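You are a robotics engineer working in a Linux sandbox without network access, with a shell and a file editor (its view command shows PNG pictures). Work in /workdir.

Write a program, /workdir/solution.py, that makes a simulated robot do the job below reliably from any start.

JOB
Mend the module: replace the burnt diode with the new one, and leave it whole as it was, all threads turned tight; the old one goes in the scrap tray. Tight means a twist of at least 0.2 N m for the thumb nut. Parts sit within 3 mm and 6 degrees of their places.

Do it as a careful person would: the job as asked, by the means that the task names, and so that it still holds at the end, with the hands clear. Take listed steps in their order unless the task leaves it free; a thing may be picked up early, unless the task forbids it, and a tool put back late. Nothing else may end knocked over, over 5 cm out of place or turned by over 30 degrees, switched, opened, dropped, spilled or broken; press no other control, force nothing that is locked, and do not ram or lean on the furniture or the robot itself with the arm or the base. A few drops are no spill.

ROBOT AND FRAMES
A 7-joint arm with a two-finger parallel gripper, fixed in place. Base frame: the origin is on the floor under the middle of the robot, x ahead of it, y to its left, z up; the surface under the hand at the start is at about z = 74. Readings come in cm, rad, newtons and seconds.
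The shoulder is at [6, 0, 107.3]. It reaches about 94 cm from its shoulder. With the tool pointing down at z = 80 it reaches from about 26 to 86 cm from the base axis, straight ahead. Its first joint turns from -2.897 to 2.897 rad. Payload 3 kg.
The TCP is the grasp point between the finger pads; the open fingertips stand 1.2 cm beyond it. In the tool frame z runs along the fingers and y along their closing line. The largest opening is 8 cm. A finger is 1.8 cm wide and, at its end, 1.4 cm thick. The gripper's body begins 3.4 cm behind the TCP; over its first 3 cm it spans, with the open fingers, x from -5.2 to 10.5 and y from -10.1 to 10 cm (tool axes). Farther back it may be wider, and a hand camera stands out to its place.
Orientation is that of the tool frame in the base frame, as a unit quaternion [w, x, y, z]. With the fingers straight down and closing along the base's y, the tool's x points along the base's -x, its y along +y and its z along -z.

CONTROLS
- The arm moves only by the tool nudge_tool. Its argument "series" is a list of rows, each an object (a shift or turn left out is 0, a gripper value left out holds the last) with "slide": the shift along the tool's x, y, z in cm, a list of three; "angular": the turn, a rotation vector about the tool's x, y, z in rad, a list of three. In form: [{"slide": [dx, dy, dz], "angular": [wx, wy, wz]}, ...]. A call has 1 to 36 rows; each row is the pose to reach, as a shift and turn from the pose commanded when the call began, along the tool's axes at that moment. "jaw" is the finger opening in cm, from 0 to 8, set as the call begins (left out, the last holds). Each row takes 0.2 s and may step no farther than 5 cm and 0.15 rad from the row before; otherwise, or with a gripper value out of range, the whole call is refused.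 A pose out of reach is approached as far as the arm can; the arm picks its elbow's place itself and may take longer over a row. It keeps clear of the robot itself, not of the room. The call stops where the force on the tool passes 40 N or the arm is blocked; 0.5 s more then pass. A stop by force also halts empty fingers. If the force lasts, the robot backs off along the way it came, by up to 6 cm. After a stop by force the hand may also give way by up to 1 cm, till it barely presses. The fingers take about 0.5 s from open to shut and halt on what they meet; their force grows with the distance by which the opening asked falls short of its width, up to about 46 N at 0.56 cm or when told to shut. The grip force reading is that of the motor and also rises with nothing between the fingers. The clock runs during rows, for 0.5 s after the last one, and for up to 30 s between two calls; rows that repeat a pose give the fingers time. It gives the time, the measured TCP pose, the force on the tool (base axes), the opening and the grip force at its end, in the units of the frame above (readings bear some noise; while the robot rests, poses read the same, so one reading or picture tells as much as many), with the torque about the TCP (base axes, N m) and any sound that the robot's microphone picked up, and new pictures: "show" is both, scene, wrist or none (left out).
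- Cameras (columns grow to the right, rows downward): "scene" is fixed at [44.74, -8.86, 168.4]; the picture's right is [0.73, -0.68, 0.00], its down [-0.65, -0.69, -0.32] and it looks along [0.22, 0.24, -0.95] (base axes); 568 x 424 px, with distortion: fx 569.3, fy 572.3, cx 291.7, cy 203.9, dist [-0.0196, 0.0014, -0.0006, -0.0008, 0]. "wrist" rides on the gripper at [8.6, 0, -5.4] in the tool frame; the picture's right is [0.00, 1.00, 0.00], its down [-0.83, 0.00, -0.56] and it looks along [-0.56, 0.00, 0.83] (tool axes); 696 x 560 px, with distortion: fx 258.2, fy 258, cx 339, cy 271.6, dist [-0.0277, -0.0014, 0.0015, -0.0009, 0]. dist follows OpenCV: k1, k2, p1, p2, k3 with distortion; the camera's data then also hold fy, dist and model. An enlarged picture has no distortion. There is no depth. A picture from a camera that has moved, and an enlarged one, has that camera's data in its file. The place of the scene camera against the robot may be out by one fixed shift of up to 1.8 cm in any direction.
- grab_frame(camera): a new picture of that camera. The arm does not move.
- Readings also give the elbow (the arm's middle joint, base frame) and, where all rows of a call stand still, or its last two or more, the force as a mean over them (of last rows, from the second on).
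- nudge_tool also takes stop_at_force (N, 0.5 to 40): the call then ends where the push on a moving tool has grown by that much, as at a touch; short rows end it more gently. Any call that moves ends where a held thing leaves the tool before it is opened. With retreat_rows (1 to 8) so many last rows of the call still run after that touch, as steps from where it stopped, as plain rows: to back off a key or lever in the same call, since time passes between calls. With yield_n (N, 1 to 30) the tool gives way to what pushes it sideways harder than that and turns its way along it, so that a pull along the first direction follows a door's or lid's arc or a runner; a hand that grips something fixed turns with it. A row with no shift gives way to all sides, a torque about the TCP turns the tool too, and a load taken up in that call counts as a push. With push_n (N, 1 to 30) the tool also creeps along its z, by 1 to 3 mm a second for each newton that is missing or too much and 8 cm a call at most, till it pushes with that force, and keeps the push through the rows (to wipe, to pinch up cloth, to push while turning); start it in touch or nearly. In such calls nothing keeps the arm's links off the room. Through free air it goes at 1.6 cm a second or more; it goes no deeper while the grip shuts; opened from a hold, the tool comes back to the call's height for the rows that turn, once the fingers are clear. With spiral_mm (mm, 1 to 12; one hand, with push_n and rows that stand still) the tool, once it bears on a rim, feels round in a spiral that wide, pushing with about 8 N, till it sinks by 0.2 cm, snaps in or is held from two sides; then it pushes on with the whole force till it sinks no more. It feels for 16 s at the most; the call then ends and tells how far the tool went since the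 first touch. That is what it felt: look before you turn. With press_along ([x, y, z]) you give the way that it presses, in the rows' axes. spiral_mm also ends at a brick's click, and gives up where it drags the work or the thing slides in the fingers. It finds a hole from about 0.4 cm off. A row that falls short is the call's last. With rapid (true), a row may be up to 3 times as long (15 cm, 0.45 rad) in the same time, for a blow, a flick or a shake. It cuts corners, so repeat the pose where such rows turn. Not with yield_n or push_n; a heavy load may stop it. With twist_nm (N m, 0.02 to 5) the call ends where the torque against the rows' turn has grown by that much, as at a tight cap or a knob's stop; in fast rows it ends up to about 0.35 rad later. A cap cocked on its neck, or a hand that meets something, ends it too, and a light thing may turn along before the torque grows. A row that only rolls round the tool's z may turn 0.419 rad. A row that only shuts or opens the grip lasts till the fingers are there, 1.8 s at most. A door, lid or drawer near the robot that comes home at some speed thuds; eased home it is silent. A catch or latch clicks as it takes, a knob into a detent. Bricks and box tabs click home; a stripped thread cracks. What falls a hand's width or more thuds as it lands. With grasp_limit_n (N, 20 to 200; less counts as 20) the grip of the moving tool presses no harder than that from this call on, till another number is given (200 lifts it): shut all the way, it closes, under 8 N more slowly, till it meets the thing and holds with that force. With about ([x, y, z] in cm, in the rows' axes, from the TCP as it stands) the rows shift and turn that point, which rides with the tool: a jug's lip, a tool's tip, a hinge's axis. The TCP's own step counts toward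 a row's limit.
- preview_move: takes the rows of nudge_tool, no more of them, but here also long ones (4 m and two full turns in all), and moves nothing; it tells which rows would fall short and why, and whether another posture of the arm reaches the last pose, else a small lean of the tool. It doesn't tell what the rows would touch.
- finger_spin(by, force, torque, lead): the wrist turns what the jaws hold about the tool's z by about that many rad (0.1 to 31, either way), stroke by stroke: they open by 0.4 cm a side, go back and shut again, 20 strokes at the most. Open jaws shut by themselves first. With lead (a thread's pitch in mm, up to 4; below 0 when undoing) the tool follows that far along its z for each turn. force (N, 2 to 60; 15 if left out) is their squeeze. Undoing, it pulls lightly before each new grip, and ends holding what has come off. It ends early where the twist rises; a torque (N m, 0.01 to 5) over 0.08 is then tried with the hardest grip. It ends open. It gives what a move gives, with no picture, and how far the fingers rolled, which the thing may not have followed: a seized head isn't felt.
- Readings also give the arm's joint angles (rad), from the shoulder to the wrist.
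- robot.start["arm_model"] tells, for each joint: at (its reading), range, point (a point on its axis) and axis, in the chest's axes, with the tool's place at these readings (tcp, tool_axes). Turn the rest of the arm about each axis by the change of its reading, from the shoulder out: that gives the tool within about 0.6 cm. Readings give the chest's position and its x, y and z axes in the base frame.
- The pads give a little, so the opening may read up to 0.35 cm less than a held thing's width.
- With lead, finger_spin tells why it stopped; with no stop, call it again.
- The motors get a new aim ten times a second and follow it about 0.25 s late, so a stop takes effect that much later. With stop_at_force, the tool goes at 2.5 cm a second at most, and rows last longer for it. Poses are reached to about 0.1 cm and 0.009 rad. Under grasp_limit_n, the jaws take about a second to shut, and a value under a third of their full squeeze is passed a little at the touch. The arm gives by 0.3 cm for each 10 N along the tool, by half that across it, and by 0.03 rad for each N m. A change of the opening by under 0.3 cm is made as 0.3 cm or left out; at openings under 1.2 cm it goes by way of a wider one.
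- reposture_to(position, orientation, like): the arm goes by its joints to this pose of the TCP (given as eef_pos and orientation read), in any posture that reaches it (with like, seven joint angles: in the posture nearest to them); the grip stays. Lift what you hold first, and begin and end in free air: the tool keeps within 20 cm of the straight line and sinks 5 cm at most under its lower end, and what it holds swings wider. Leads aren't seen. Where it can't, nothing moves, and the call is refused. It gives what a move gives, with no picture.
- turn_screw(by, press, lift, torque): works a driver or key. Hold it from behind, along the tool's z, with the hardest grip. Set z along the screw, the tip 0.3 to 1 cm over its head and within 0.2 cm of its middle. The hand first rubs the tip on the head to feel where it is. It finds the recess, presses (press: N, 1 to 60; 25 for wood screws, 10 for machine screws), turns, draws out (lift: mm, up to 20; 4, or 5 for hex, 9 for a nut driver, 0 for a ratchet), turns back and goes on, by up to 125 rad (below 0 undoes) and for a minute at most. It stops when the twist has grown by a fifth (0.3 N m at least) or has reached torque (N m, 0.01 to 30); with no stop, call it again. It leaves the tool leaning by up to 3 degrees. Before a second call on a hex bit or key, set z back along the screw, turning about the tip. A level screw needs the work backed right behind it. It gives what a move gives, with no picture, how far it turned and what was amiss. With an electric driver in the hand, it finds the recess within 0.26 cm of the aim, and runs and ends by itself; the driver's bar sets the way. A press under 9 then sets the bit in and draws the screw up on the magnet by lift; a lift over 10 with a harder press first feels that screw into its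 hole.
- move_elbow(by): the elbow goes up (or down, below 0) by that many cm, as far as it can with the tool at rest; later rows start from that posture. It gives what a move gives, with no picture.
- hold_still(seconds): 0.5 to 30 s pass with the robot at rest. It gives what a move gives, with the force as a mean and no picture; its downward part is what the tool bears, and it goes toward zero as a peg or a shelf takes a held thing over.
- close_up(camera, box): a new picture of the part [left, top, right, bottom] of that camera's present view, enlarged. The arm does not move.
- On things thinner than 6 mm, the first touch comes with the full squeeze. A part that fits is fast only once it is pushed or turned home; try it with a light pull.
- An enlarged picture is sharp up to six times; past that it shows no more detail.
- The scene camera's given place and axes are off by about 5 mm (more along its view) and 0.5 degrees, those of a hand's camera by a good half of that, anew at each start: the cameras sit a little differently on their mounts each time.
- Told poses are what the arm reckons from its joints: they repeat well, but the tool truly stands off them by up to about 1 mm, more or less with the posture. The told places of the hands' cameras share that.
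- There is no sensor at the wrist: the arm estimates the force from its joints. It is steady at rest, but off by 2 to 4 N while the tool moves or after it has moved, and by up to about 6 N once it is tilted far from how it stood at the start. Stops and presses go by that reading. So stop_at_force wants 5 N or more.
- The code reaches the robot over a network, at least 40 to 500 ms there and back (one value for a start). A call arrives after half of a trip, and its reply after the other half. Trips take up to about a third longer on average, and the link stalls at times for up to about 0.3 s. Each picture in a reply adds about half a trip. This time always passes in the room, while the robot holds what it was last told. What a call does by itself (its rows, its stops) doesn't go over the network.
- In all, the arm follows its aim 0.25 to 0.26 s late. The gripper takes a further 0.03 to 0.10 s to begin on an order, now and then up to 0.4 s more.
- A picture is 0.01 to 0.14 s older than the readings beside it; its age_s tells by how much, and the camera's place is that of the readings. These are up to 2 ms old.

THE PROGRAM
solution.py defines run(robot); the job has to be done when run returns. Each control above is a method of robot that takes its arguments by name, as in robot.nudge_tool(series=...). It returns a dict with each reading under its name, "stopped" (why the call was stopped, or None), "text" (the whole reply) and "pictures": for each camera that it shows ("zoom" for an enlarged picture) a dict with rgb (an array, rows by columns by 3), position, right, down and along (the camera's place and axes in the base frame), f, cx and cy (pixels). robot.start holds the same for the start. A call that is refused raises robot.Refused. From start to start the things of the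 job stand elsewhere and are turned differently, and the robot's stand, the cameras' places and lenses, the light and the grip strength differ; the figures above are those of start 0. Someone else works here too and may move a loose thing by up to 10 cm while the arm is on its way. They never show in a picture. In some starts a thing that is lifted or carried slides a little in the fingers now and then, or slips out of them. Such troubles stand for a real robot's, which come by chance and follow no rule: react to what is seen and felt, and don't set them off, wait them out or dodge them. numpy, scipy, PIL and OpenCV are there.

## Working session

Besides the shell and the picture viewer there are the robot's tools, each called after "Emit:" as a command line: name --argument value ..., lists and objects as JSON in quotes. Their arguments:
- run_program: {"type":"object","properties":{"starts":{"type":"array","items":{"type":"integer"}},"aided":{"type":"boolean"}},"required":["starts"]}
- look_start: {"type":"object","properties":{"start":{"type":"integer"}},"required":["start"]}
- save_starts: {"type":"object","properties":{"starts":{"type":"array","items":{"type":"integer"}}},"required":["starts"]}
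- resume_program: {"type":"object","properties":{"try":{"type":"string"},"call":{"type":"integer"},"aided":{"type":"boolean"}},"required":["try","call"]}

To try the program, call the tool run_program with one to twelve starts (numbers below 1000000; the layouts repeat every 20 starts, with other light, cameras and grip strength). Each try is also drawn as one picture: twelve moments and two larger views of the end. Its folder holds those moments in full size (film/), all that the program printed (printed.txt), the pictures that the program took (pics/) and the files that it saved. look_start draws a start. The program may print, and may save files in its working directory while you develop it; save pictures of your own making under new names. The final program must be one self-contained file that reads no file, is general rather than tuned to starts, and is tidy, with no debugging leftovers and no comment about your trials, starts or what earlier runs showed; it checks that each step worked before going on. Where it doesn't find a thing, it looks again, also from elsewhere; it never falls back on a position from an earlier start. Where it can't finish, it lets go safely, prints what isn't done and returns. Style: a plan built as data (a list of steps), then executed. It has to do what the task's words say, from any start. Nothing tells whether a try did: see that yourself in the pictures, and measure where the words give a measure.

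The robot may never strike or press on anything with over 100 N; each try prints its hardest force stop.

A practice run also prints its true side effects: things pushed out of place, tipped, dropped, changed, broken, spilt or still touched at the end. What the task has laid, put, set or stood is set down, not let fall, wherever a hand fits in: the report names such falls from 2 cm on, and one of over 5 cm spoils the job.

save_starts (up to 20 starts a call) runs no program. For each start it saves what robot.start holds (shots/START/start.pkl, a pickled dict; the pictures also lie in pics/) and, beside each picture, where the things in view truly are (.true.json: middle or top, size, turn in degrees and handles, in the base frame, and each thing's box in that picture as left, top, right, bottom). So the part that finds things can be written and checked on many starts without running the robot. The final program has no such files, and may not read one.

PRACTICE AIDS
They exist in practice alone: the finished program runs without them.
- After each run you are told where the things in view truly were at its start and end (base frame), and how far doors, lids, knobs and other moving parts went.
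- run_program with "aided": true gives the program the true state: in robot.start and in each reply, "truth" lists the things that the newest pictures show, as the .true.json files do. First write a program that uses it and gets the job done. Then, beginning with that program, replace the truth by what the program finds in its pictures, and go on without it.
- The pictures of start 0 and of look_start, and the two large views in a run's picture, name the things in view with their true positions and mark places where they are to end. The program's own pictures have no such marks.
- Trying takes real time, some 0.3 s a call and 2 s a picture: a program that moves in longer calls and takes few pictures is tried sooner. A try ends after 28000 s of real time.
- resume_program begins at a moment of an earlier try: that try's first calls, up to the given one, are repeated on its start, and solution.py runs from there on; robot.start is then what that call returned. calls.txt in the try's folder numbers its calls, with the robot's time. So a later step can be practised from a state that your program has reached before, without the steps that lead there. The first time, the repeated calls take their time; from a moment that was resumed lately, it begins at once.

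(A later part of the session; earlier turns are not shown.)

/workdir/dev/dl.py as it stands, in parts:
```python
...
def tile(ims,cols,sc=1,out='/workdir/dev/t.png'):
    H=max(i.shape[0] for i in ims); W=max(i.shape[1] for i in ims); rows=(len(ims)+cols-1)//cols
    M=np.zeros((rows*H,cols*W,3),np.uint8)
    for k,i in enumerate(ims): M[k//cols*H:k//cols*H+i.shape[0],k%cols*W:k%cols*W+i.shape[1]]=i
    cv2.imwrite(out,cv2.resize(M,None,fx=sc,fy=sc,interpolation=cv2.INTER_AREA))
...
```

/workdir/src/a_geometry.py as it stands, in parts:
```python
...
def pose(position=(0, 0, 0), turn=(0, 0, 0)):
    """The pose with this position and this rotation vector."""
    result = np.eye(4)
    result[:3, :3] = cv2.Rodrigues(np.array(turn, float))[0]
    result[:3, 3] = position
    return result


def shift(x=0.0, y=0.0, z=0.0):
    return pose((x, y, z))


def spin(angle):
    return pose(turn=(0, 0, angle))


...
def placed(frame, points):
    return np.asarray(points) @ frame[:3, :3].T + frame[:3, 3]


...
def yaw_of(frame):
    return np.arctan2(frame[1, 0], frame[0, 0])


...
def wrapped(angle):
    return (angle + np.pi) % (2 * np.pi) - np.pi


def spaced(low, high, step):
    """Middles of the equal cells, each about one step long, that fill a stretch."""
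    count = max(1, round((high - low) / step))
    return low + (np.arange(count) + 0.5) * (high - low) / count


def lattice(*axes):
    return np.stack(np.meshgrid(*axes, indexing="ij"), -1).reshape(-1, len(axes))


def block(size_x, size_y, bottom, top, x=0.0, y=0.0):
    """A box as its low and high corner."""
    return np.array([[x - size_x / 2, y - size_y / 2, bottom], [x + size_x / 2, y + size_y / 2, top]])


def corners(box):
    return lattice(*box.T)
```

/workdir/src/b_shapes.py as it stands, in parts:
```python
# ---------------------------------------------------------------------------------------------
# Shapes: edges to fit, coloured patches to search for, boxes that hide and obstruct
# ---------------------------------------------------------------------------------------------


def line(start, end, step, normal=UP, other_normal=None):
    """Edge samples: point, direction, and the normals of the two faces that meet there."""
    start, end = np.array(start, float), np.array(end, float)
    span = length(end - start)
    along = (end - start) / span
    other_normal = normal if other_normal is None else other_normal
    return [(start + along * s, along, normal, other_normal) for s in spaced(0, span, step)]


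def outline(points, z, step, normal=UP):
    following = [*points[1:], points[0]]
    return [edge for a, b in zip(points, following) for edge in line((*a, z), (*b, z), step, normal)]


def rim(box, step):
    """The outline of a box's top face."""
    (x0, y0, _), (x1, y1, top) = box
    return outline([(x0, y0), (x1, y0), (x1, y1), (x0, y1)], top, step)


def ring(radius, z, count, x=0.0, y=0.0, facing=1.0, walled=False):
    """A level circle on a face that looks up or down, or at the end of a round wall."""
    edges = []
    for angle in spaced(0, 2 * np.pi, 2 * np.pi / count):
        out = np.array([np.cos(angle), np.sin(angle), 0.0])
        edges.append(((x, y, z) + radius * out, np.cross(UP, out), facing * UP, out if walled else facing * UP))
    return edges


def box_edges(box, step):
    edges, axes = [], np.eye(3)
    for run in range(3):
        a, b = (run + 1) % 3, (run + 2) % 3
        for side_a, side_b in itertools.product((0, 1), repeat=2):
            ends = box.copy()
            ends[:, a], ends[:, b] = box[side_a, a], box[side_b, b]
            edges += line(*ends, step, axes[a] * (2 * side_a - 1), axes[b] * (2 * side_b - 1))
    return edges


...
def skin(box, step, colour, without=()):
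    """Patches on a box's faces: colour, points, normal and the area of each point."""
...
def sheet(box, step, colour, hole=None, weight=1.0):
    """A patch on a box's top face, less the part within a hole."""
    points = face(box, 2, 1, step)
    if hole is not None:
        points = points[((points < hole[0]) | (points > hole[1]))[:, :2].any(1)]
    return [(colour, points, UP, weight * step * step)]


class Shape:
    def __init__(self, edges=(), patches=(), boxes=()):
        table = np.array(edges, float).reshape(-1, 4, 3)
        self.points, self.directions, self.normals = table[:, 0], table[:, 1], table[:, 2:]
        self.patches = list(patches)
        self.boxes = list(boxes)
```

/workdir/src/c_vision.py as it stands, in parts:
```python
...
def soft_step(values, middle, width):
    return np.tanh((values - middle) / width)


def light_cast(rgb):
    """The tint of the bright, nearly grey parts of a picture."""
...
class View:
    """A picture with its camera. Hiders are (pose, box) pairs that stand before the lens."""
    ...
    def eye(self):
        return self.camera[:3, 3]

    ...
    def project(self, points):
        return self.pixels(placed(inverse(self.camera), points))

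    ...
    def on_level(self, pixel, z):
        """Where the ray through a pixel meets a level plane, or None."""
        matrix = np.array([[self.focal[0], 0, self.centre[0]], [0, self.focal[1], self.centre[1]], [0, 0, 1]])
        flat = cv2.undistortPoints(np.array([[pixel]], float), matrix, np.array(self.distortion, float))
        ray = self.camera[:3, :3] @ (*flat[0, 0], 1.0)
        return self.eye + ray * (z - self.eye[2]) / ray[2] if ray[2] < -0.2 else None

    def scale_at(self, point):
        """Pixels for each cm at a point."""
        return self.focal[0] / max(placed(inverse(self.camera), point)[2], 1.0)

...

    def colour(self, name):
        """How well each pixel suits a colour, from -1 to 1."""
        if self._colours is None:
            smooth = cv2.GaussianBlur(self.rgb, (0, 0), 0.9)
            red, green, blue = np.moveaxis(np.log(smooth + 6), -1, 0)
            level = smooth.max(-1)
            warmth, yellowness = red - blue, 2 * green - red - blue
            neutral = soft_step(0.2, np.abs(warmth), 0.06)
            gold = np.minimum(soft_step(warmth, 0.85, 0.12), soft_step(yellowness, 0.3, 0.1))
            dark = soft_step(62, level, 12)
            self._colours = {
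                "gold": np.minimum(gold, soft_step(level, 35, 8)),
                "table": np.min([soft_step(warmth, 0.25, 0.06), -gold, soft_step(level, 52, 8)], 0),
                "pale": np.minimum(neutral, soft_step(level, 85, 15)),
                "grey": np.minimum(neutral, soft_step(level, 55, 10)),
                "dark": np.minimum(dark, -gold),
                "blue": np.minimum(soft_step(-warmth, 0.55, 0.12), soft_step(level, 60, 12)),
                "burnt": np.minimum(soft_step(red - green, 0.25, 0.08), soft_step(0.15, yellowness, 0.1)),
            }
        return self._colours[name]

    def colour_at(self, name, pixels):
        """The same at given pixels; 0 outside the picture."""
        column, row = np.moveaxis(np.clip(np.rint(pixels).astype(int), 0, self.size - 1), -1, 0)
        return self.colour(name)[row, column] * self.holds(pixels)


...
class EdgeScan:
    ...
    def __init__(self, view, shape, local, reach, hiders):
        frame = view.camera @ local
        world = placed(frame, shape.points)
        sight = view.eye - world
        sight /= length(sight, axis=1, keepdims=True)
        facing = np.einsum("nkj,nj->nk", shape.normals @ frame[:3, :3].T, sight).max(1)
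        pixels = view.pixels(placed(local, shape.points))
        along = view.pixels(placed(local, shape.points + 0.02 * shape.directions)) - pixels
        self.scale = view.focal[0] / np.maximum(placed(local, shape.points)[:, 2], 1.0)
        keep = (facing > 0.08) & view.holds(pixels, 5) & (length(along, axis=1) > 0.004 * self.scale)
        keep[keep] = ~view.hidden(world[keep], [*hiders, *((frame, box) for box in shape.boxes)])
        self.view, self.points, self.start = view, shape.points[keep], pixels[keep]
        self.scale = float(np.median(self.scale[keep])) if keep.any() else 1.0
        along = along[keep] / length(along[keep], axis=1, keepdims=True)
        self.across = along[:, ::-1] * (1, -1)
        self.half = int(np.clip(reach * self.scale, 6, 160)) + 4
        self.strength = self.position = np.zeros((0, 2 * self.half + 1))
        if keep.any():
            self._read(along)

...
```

View /workdir/dev/t.png

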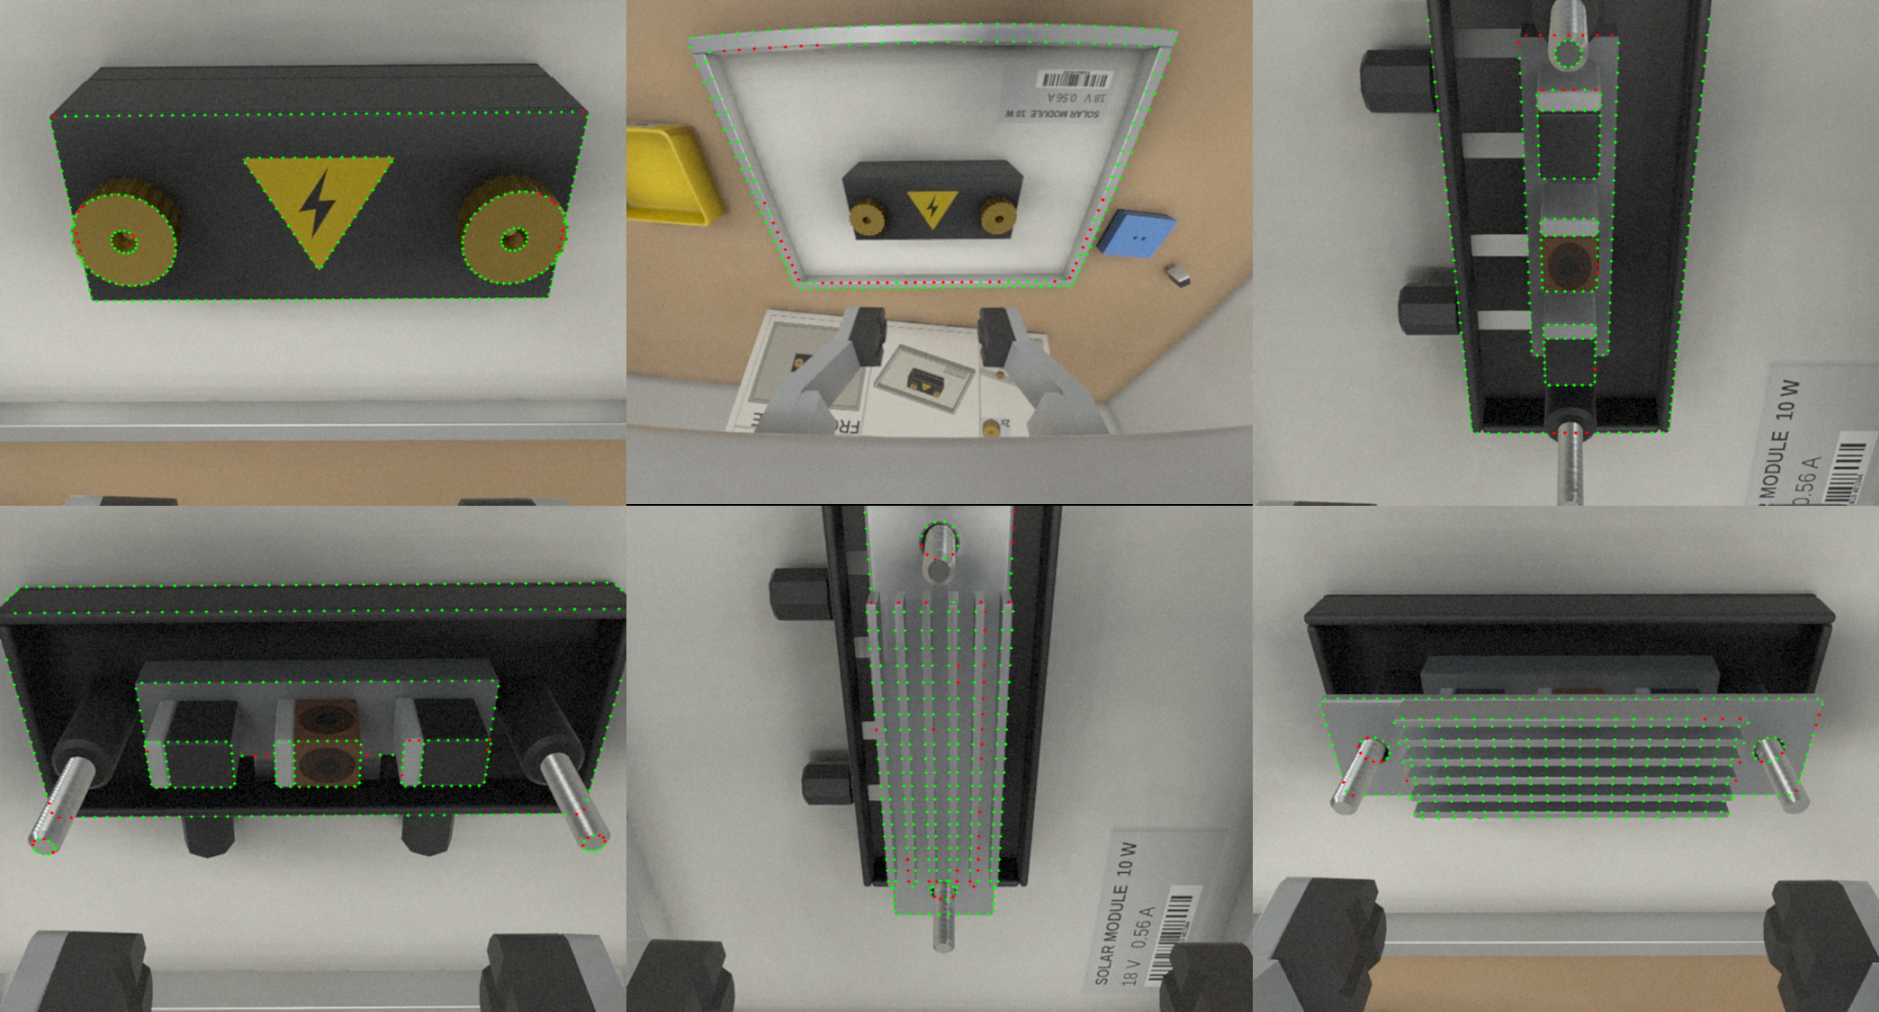

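```bash
cd /workdir; df -h . | tail -1; python3 - <<'E'
s=open('src/b_shapes.py').read()
s=s.replace('''def box_edges(box, step):''','''def post(radius, bottom, top, step, x=0.0, y=0.0):
    """Lines up a round wall. Their opposed normals mark them as seen only in outline."""
    edges = []
    for angle in spaced(0, 2 * np.pi, np.pi / 10):
        out = np.array([np.cos(angle), np.sin(angle), 0.0])
        edges += line((x, y, bottom) + radius * out, (x, y, top) + radius * out, step, out, -out)
    return edges


def box_edges(box, step):''')
s=s.replace('''class Shape:
    def __init__(self, edges=(), patches=(), boxes=()):
        table = np.array(edges, float).reshape(-1, 4, 3)
        self.points, self.directions, self.normals = table[:, 0], table[:, 1], table[:, 2:]
''','''def flat(lists):
    return list(itertools.chain.from_iterable(lists))


class Shape:
    def __init__(self, edges=(), patches=(), boxes=()):
        table = np.array(edges, float).reshape(-1, 4, 3)
        self.points, self.directions, self.normals = table[:, 0], table[:, 1], table[:, 2:]
        self.rounded = length(self.normals.sum(1), axis=1) < 1e-6
''')
s+='''# ---------------------------------------------------------------------------------------------
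# The things of the job. Each has its origin in the middle of its foot.
# ---------------------------------------------------------------------------------------------

TABLE = 74.0
FRAME = block(34, 24, 0, 2.0)
BACK_SHEET = block(32, 22, 0, 0.6)
BOX_BASE = block(13.58, 5.58, 0.6, 2.17)
SOCKET_STRIP = block(8.22, 2.0, 0.6, 2.0)
STUDS = (-5.0, 5.0)
STUD_TOP = 6.3
SOCKETS = (-2.7, 0.0, 2.7)
DIODE_SEAT, LID_SEAT, SINK_SEAT, NUT_SEAT = 1.1, 2.2, 3.8, 5.4
NUT_FREE = 6.0
THREAD_PITCH = 0.1
TRAY_FLOOR = 0.4


@dataclass
class Kind:
    """What things of one kind have in common."""
    shape: Shape
    colour: str                                 # by which it is spotted
    area: tuple                                 # least and most of that colour in view, cm^2
    bounds: np.ndarray
    solids: list = None                         # boxes that the hand keeps out of, if not the bounds
    middle: float = 0.0                         # height of the point that is gripped
    grips: tuple = ()                           # closing lines, as (angle from its x axis, width)
    rests: tuple = ((0, 0, 0),)                 # turns in which it may lie, upright first
    twins: tuple = (0.0,)                       # turns about its z axis that change nothing

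    def resting(self, turn):
        """Its pose when it lies so turned, centred on the origin of a level surface."""
        turned = pose(turn=turn)
        points = placed(turned, corners(self.bounds))
        return shift(*-placed(turned, (0, 0, self.middle))[:2], -points[:, 2].min()) @ turned


def walls(outer, inner):
    """The four boxes between two outlines."""
    (wide, deep, top), (in_x, in_y, _) = outer[1], inner[1]
    return flat((block(wide - in_x, 2 * deep, 0, top, x=side * (wide + in_x) / 2),
                 block(2 * wide, deep - in_y, 0, top, y=side * (deep + in_y) / 2)) for side in (-1, 1))


def module_kind():
    edges = (rim(FRAME, 1.0) + box_edges(BOX_BASE, 0.3) + rim(SOCKET_STRIP, 0.4)
             + flat(ring(0.2, STUD_TOP, 20, x) + post(0.29, 5.5, 6.15, 0.07, x) for x in STUDS))
    patches = (sheet(block(32, 22, 0, 1.0), 2.0, "pale", hole=block(20, 13, 0, 1))
               + sheet(block(12, 4, 0, 2.2), 1.0, "dark", hole=block(4, 5, 0, 1), weight=5)
               + sheet(block(40, 30, 0, 0), 1.5, "table", hole=block(36, 26, 0, 1)))
    solids = [BACK_SHEET, BOX_BASE, *walls(FRAME, BACK_SHEET), block(7, 1.6, 0.6, 2.1, y=3.6),
              *(block(1.5, 1.5, 0.6, STUD_TOP, x) for x in STUDS)]
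    return Kind(Shape(edges, patches), "dark", (12, 220), FRAME, solids)


def lid_kind():
    body = block(13.58, 5.58, 0, 3.2)
    edges = (box_edges(body, 0.25) + outline([(-2.0, -1.64), (2.0, -1.64), (0, 1.78)], 3.2, 0.15)
             + flat(ring(0.38, 3.2, 16, x) for x in STUDS))
    sign = np.array([(x, y, 3.2) for x, y in ((-1.4, -1.35), (1.4, -1.35), (-0.9, -0.8), (0.9, -0.8), (-0.15, 1.1))])
    patches = (skin(body, 1.0, "dark", without=[(2, 1)]) + sheet(body, 0.8, "dark", hole=block(4.2, 3.8, 0, 1))
               + [("gold", sign, UP, 3.0), ("dark", sign[:4] * (1, -1, 1), UP, 3.0)])
    return Kind(Shape(edges, patches, [body]), "dark", (35, 160), body,
                middle=2.0, grips=((np.pi / 2, 5.6),))


def sink_kind():
    plate, comb = block(12, 3, 0, 0.3), block(8, 3, 0.3, 1.2)
    fins = [block(8, 0.2, 0.3, 1.2, y=0.56 * k) for k in np.arange(6) - 2.5]
    edges = (box_edges(plate, 0.15) + flat(ring(0.38, 0.3, 24, x) for x in STUDS)
             + flat(rim(fin, 0.5) for fin in fins)
             + flat(line((x, y, 0.3), (x, y, 1.2), 0.3, (np.sign(x), 0, 0))
                    for fin in fins for x, y in lattice(*fin.T[:2])))
    patches = sheet(plate, 0.6, "metal", hole=comb) + skin(comb, 0.6, "metal")
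    return Kind(Shape(edges, patches, [plate, *fins]), "metal", (14, 70), block(12, 3, 0, 1.2),
                middle=0.6, grips=((np.pi / 2, 3.0),), twins=(0.0, np.pi))


def nut_kind():
    edges = post(1.32, 0.1, 1.4, 0.25)
    for z, facing in ((1.5, 1), (0.0, -1)):
        edges += ring(1.32, z, 60, facing=facing, walled=True) + ring(0.32, z, 24, facing=facing)
    patches = []
    for z, facing in ((1.5, 1), (0.0, -1)):
        points = lattice(spaced(-1.3, 1.3, 0.3), spaced(-1.3, 1.3, 0.3), [z])
        patches.append(("gold", points[np.abs(length(points[:, :2], axis=1) - 0.85) < 0.42], facing * UP, 0.09))
    for point, _, _, out in ring(1.28, 0, 12, walled=True):
        patches.append(("gold", point + np.outer(spaced(0, 1.5, 0.4), UP), out, 0.25))
    turns = tuple(np.arange(12) * np.pi / 6)
    return Kind(Shape(edges, patches, [block(1.86, 1.86, 0, 1.5)]), "gold", (1.5, 10), block(2.64, 2.64, 0, 1.5),
                middle=0.75, grips=tuple((turn, 2.62) for turn in turns[:6]),
                rests=((0, 0, 0), (np.pi / 2, 0, 0)), twins=turns)


def diode_kind(colour):
    """The stripe is at the +x end."""
    body, rest, stripe = block(1.78, 1.18, 0.91, 2.69), block(1.4, 1.2, 0.9, 2.7, -0.2), block(0.4, 1.2, 0.9, 2.7, 0.7)
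    border = [edge for edge in box_edges(stripe, 0.12) if abs(edge[0][0] - 0.5) < 1e-6]
    sides = [(point, along, *[other if abs(normal[0]) else normal] * 2) for point, along, normal, other in border]
    edges = box_edges(body, 0.1) + sides + flat(post(0.15, 0.15, 0.85, 0.14, x) for x in (-0.45, 0.45))
    patches = skin(rest, 0.3, colour, without=[(0, 1)]) + skin(stripe, 0.2, "stripe", without=[(0, 0)])
    quarter = np.pi / 2
    return Kind(Shape(edges, patches, [body]), colour, (0.8, 7), block(1.8, 1.2, 0, 2.7),
                middle=1.8, grips=((quarter, 1.2), (0.0, 1.8)),
                rests=((0, 0, 0), (quarter, 0, 0), (-quarter, 0, 0), (0, quarter, 0), (0, -quarter, 0), (np.pi, 0, 0)))


def tray_kind():
    outer, floor = block(11, 9, 0, 2.8), block(10, 8, 0, TRAY_FLOOR)
    patches = sheet(outer, 0.7, "gold") + sheet(block(15, 13, 0, 2.8), 0.7, "not gold", hole=outer)
    return Kind(Shape(patches=patches), "gold", (40, 200), outer, [floor, *walls(outer, floor)])


def holder_kind():
    body = block(6, 5, 0, 1.6)
    return Kind(Shape(patches=skin(body, 0.5, "blue")), "blue", (12, 70), body)


def leaflet_kind():
    """A card that leans back from its foot line, the x axis."""
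    slope = np.array([0.0, 0.5, 1.0])
    normal = np.array([0.0, -0.89, 0.45])

    def on_card(xs, heights):
        return np.array([(x, 0, 0) + slope * height for x in xs for height in heights])

    across, up = np.linspace(-20, 20, 21), np.linspace(1, 12, 6)
    patches = [("pale", on_card(across, (0.5, 1.5)), normal, 1.0),
               ("table", lattice(across, (-1.0, -2.0), [0.0]), UP, 1.0),
               ("pale", on_card((-20.4, -19.5, 19.5, 20.4), up), normal, 1.0),
               ("table", on_card((-22.8, -21.8, 21.8, 22.8), up[:3]), normal, 2.0)]
    steps = [block(42, 19.3 - y, 0, min(2 * (y + 1.5), 26.5), y=(19.3 + y) / 2) for y in np.arange(0, 13, 1.5)]
    return Kind(Shape(patches=patches), "pale", (0, 0), block(42, 19.3, 0, 26.5, y=9.65), steps)


MODULE, LID, SINK, NUT = module_kind(), lid_kind(), sink_kind(), nut_kind()
DIODE, BURNT_DIODE = diode_kind("dark"), diode_kind("scorched")
TRAY, HOLDER, LEAFLET = tray_kind(), holder_kind(), leaflet_kind()


'''
open('src/b_shapes.py','w').write(s)

s=open('src/c_vision.py').read()
s=s.replace('''        facing = np.einsum("nkj,nj->nk", shape.normals @ frame[:3, :3].T, sight).max(1)
''','''        facing = np.einsum("nkj,nj->nk", shape.normals @ frame[:3, :3].T, sight).max(1)
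        shown = np.where(shape.rounded, facing < 0.16 * length(np.cross(sight, frame[:3, 2]), axis=1), facing > 0.08)
''').replace("keep = (facing > 0.08) & view","keep = shown & view")
a=s.index("    def colour(self, name):"); b=s.index("    def colour_at(")
s=s[:a]+'''    def uncovered(self):
        """1 for the pixels that no hider covers, else 0."""
        mask = np.ones(self.rgb.shape[:2], np.uint8)
        for frame, box in self.hiders:
            local = placed(inverse(self.camera) @ frame, lattice(*np.linspace(*box, 5).T))
            if (local[:, 2] > 0.5).sum() > 2:
                pixels = self.pixels(local[local[:, 2] > 0.5])
                cv2.fillConvexPoly(mask, cv2.convexHull(np.rint(pixels).astype(np.int32)), 0)
        return mask

    def colour(self, name):
        """How well each pixel suits a colour, from -1 to 1; 0 where it is covered."""
        if self._colours is None:
            smooth = cv2.GaussianBlur(self.rgb, (0, 0), 0.9)
            red, green, blue = np.moveaxis(np.log(smooth + 6), -1, 0)
            level = smooth.max(-1)
            warmth, yellowness = red - blue, 2 * green - red - blue
            neutral = soft_step(0.2, np.abs(warmth), 0.06)
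            gold = np.minimum(soft_step(warmth, 0.8, 0.12), soft_step(yellowness, 0.25, 0.1))
            dark = np.min([soft_step(72, level, 12), -gold, soft_step(0.45, warmth * (level / 50) ** 2, 0.1)], 0)
            burnt = np.minimum(soft_step(red - green, 0.33, 0.06), soft_step(0.1, yellowness, 0.1))
            colours = {
                "gold": gold,
                "not gold": -gold,
                "table": np.min([soft_step(warmth, 0.25, 0.06), -gold, -dark], 0),
                "pale": np.minimum(neutral, soft_step(level, 85, 15)),
                "metal": np.minimum(neutral, soft_step(level, 30, 8)),
                "stripe": np.minimum(soft_step(0.35, np.abs(warmth), 0.08), soft_step(level, 55, 12)),
                "dark": dark,
                "blue": np.minimum(soft_step(-warmth, 0.55, 0.12), soft_step(level, 60, 12)),
                "burnt": burnt,
                "scorched": np.maximum(burnt, dark),
            }
            mask = self.uncovered()
            self._colours = {key: value * mask for key, value in colours.items()}
        return self._colours[name]

'''+s[b:]
s+='''# ---------------------------------------------------------------------------------------------
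# Searching by colour
# ---------------------------------------------------------------------------------------------


def blobs(view, kind, z):
    """Where on a level plane the picture has spots of a kind's colour and size."""
    mask = cv2.morphologyEx((view.colour(kind.colour) > 0.01).astype(np.uint8), cv2.MORPH_CLOSE, np.ones((2, 2)))
    _, _, stats, centres = cv2.connectedComponentsWithStats(mask)
    spots = []
    for count, centre in zip(stats[1:, cv2.CC_STAT_AREA], centres[1:]):
        point = view.on_level(centre, z) if count >= 10 else None
        if point is not None:
            area = count / view.scale_at(point) ** 2 * view.scale_at(point) / view.focal[0] ** -1 ** 0 / view.scale_at(point)
            if kind.area[0] <= area <= kind.area[1]:
                spots.append(point)
    return spots


def colour_score(views, shape, frames):
    """For each of many poses, how well the shape's colours suit the pictures, from -1 to 1."""
    turns, origins = frames[:, :3, :3], frames[:, None, :3, 3]
    total, weight = 0.0, 1e-6
    for view in views:
        for colour, points, normal, area in shape.patches:
            world = points @ turns.transpose(0, 2, 1) + origins
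            sight = view.eye - world.mean(1)
            shown = area * np.maximum((turns @ normal * sight).sum(1) / length(sight, axis=1), 0)
            if shown.any():
                total += shown * view.colour_at(colour, view.project(world)).sum(1)
                weight += shown * len(points)
    return total / weight


def level_poses(places):
    """Level poses from rows of x, y, z and yaw."""
    frames = np.tile(np.eye(4), (len(places), 1, 1))
    cos, sin = np.cos(places[:, 3]), np.sin(places[:, 3])
    frames[:, 0, 0], frames[:, 0, 1], frames[:, 1, 0], frames[:, 1, 1] = cos, -sin, sin, cos
    frames[:, :3, 3] = places[:, :3]
    return frames


def search_colours(views, shape, place, spread, lying=np.eye(4), trials=1000):
    """The best level pose within a spread of a place (both x, y, z, yaw), and its score."""
    random = np.random.default_rng(0)
    spread = np.array(spread, float)
    places = place + random.uniform(-1, 1, (trials, 4)) * spread
    for step in 0.15 * 0.5 ** np.arange(5):
        scores = colour_score(views, shape, level_poses(places) @ lying)
        best = places[np.argsort(-scores)[:10]]
        places = np.vstack([best, np.repeat(best, 15, 0) + random.normal(0, step, (150, 4)) * spread])
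    return level_poses(best[:1])[0] @ lying, scores.max()


'''
s=s.replace("""            area = count / view.scale_at(point) ** 2 * view.scale_at(point) / view.focal[0] ** -1 ** 0 / view.scale_at(point)
            if kind.area[0] <= area <= kind.area[1]:""","""            local = placed(inverse(view.camera), point)
            area = count / view.scale_at(point) ** 2 * local[2] / length(local)
            if kind.area[0] <= area <= kind.area[1]:""")
open('src/c_vision.py','w').write(s)
E
cd dev; cat > v3.py <<'E'
from dl import *
ims=[]
for s in range(20):
    d=pickle.load(open(f'../shots/{s}/start.pkl','rb')); p=d['pictures']['scene']
    tr={t['name']:t for t in json.load(open(f'../shots/{s}/pics/000_scene.true.json'))['things'] if 'centre' in t}
    v=View(p,cast=light_cast(p['rgb'])); t=time.time()
    c=[search_colours([v],MODULE.shape,(*b[:2],74,0),(5,5,0,np.pi/2)) for b in blobs(v,MODULE,77)]
    c.sort(key=lambda a:-a[1]); M=c[0][0]; m=tr['upturned module']
    if M[:2,1]@M[:2,3]<0: M=M@spin(np.pi)
    L,ls=search_colours([v],LEAFLET.shape,(*placed(M,(0,22,0)),yaw_of(M)),(16,16,0,.45),trials=4000)
    out=f"{s} mod {M[:2,3]-m['centre'][:2]} {np.degrees(wrapped(yaw_of(M)-np.radians(m['yaw']))):.1f} {[round(float(a[1]),2) for a in c[:3]]} leaf {placed(inverse(M),L[:3,3])[:2].round(1)} {np.degrees(yaw_of(inverse(M)@L)):.0f} {ls:.2f}"
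    for k in (TRAY,HOLDER):
        c=[search_colours([v],k.shape,(*b[:2],74,0),(2,2,0,np.pi/2)) for b in blobs(v,k,76)]
        out+=' | '+' '.join(f'{placed(inverse(M),a[0][:3,3])[:2].round(0)} {a[1]:.2f}' for a in c)
    bl=blobs(v,DIODE,75.8); out+=f" dio {len(bl)} {min(length(b[:2]-tr['diode']['centre'][:2]) for b in bl):.1f} {time.time()-t:.1f}s"
    print(out)
    if s in (0,7,11,13,16,18):
        im=np.zeros(v.rgb.shape,np.uint8)+60
        for n,col in (('table',(60,100,140)),('pale',(230,230,230)),('dark',(0,0,0)),('gold',(0,220,255)),('blue',(255,100,0)),('burnt',(0,0,255))): im[v.colour(n)>0]=col
        for q in v.project(placed(L,[(x,h/2,h) for x in(-21,0,21) for h in (0,8,16,26.5)])): cv2.circle(im,tuple(int(a) for a in q),3,(0,255,0),-1)
        ims.append(im)
tile(ims,3,.9)
E
python3 v3.py
```

```text
/dev/vda        252G  1.5G   80G   2% /
0 mod [-1.335  0.146] 0.3 [0.89, -0.02, -0.1] leaf [ 3.1 22.1] -8 0.98 | [27. -1.] 0.73 | [-23.   6.] 0.71 dio 17 0.9 0.3s
1 mod [-0.444  0.132] -1.0 [0.94, 0.34, 0.3] leaf [-4.2 16.5] 2 0.97 | [25. -2.] 0.87 | [-25.   1.] 0.65 dio 17 1.0 0.5s
2 mod [-0.24  -0.548] 0.7 [0.77, 0.18, 0.11] leaf [ 3.9 24. ] -11 0.97 | [26.  6.] 0.84 | [-25.   5.] 0.62 dio 9 20.5 0.5s
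3 mod [-2.019  0.03 ] 1.2 [0.79, 0.31, 0.17] leaf [ 1.3 28.4] -6 0.96 | [26.  6.] 0.60 | [-24.   9.] 0.69 dio 14 1.1 0.3s
4 mod [-1.075 -1.13 ] -1.0 [0.88, -0.12] leaf [14.7 27.3] 13 0.99 | [27.  8.] 0.83 | [-22.  10.] 0.70 dio 8 0.4 0.3s
5 mod [ 0.439 -0.955] -0.0 [0.93, 0.1] leaf [-0.2 22.7] -5 0.98 | [26. -3.] 0.86 | [-24.   9.] 0.83 dio 16 0.0 0.3s
6 mod [ 0.209 -0.228] 0.2 [0.88, -0.02] leaf [ 9.6 24. ] 11 0.98 | [27.  5.] 0.84 | [-24.   5.] 0.76 dio 12 1.1 0.3s
7 mod [-0.265 -0.33 ] 1.2 [0.78, 0.21, 0.1] leaf [ 2.2 18.6] 7 0.97 | [27.  3.] 0.87 | [-24.   5.] 0.71 dio 18 0.8 0.4s
8 mod [-0.381 -0.954] 0.2 [0.7, 0.2, 0.15] leaf [ 4.8 31.6] 10 0.96 |  | [-25.   7.] 0.54 dio 13 1.8 0.3s
9 mod [ 0.479 -0.216] 0.3 [0.88, 0.06] leaf [-1.5 24.1] -23 0.97 | [25.  5.] 0.60 | [-24.  10.] 0.68 dio 6 1.2 0.3s
10 mod [-1.469  0.294] -0.6 [0.76, 0.27, 0.06] leaf [-5.9 19.7] 1 0.98 | [26.  1.] 0.78 | [-24.   4.] 0.50 dio 11 1.0 0.4s
11 mod [ 0.076 -1.945] 0.8 [0.74, 0.33, 0.04] leaf [-2.5 21.2] -5 0.98 | [25.  5.] 0.88 | [-25.   6.] 0.59 dio 11 1.7 0.4s
12 mod [-1.08   1.147] -0.7 [0.84, 0.09] leaf [ 2.6 29. ] 11 0.98 | [27.  8.] 0.81 | [-23.   9.] 0.68 dio 14 10.8 0.2s
13 mod [-0.664  0.198] -0.3 [0.63, 0.17, 0.09] leaf [-11.6  16.4] 3 0.96 |  | [-23.   6.] 0.73 dio 15 0.6 0.3s
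14 mod [-0.797 -0.565] 0.7 [0.85, 0.16, 0.08] leaf [ 4.8 19.4] -10 0.99 | [27.  6.] 0.91 | [-23.   9.] 0.74 dio 11 0.9 0.4s
15 mod [-0.822 -1.043] 0.1 [0.93, 0.03, -0.1] leaf [-6.7 19.2] -1 0.98 | [27.  1.] 0.86 | [-23.  -1.] 0.71 dio 16 1.3 0.3s
16 mod [-0.949  2.128] -0.3 [0.95, 0.53, 0.27] leaf [ 3.6 23.3] 3 0.88 | [30.  2.] 0.85 | [-20.   8.] 0.51 dio 18 1.1 0.4s
17 mod [  7.017 -42.429] -7.5 [-0.01, -0.14, -0.14] leaf [-16.5  12.3] 12 0.41 | [-13.  26.] 0.88 | [-62.  23.] 0.66 dio 4 0.8 0.4s
18 mod [-0.041  1.687] -0.2 [0.81, 0.28, 0.17] leaf [ 0.8 26.9] 11 0.91 | [27.  8.] 0.77 | [-25.   5.] 0.68 dio 17 3.2 0.5s
19 mod [-1.096 -0.586] 0.5 [0.91, 0.02, 0.0] leaf [ 9.4 24.1] -4 0.97 | [25.  4.] 0.87 | [-25.   5.] 0.77 dio 13 0.3 0.4s
```

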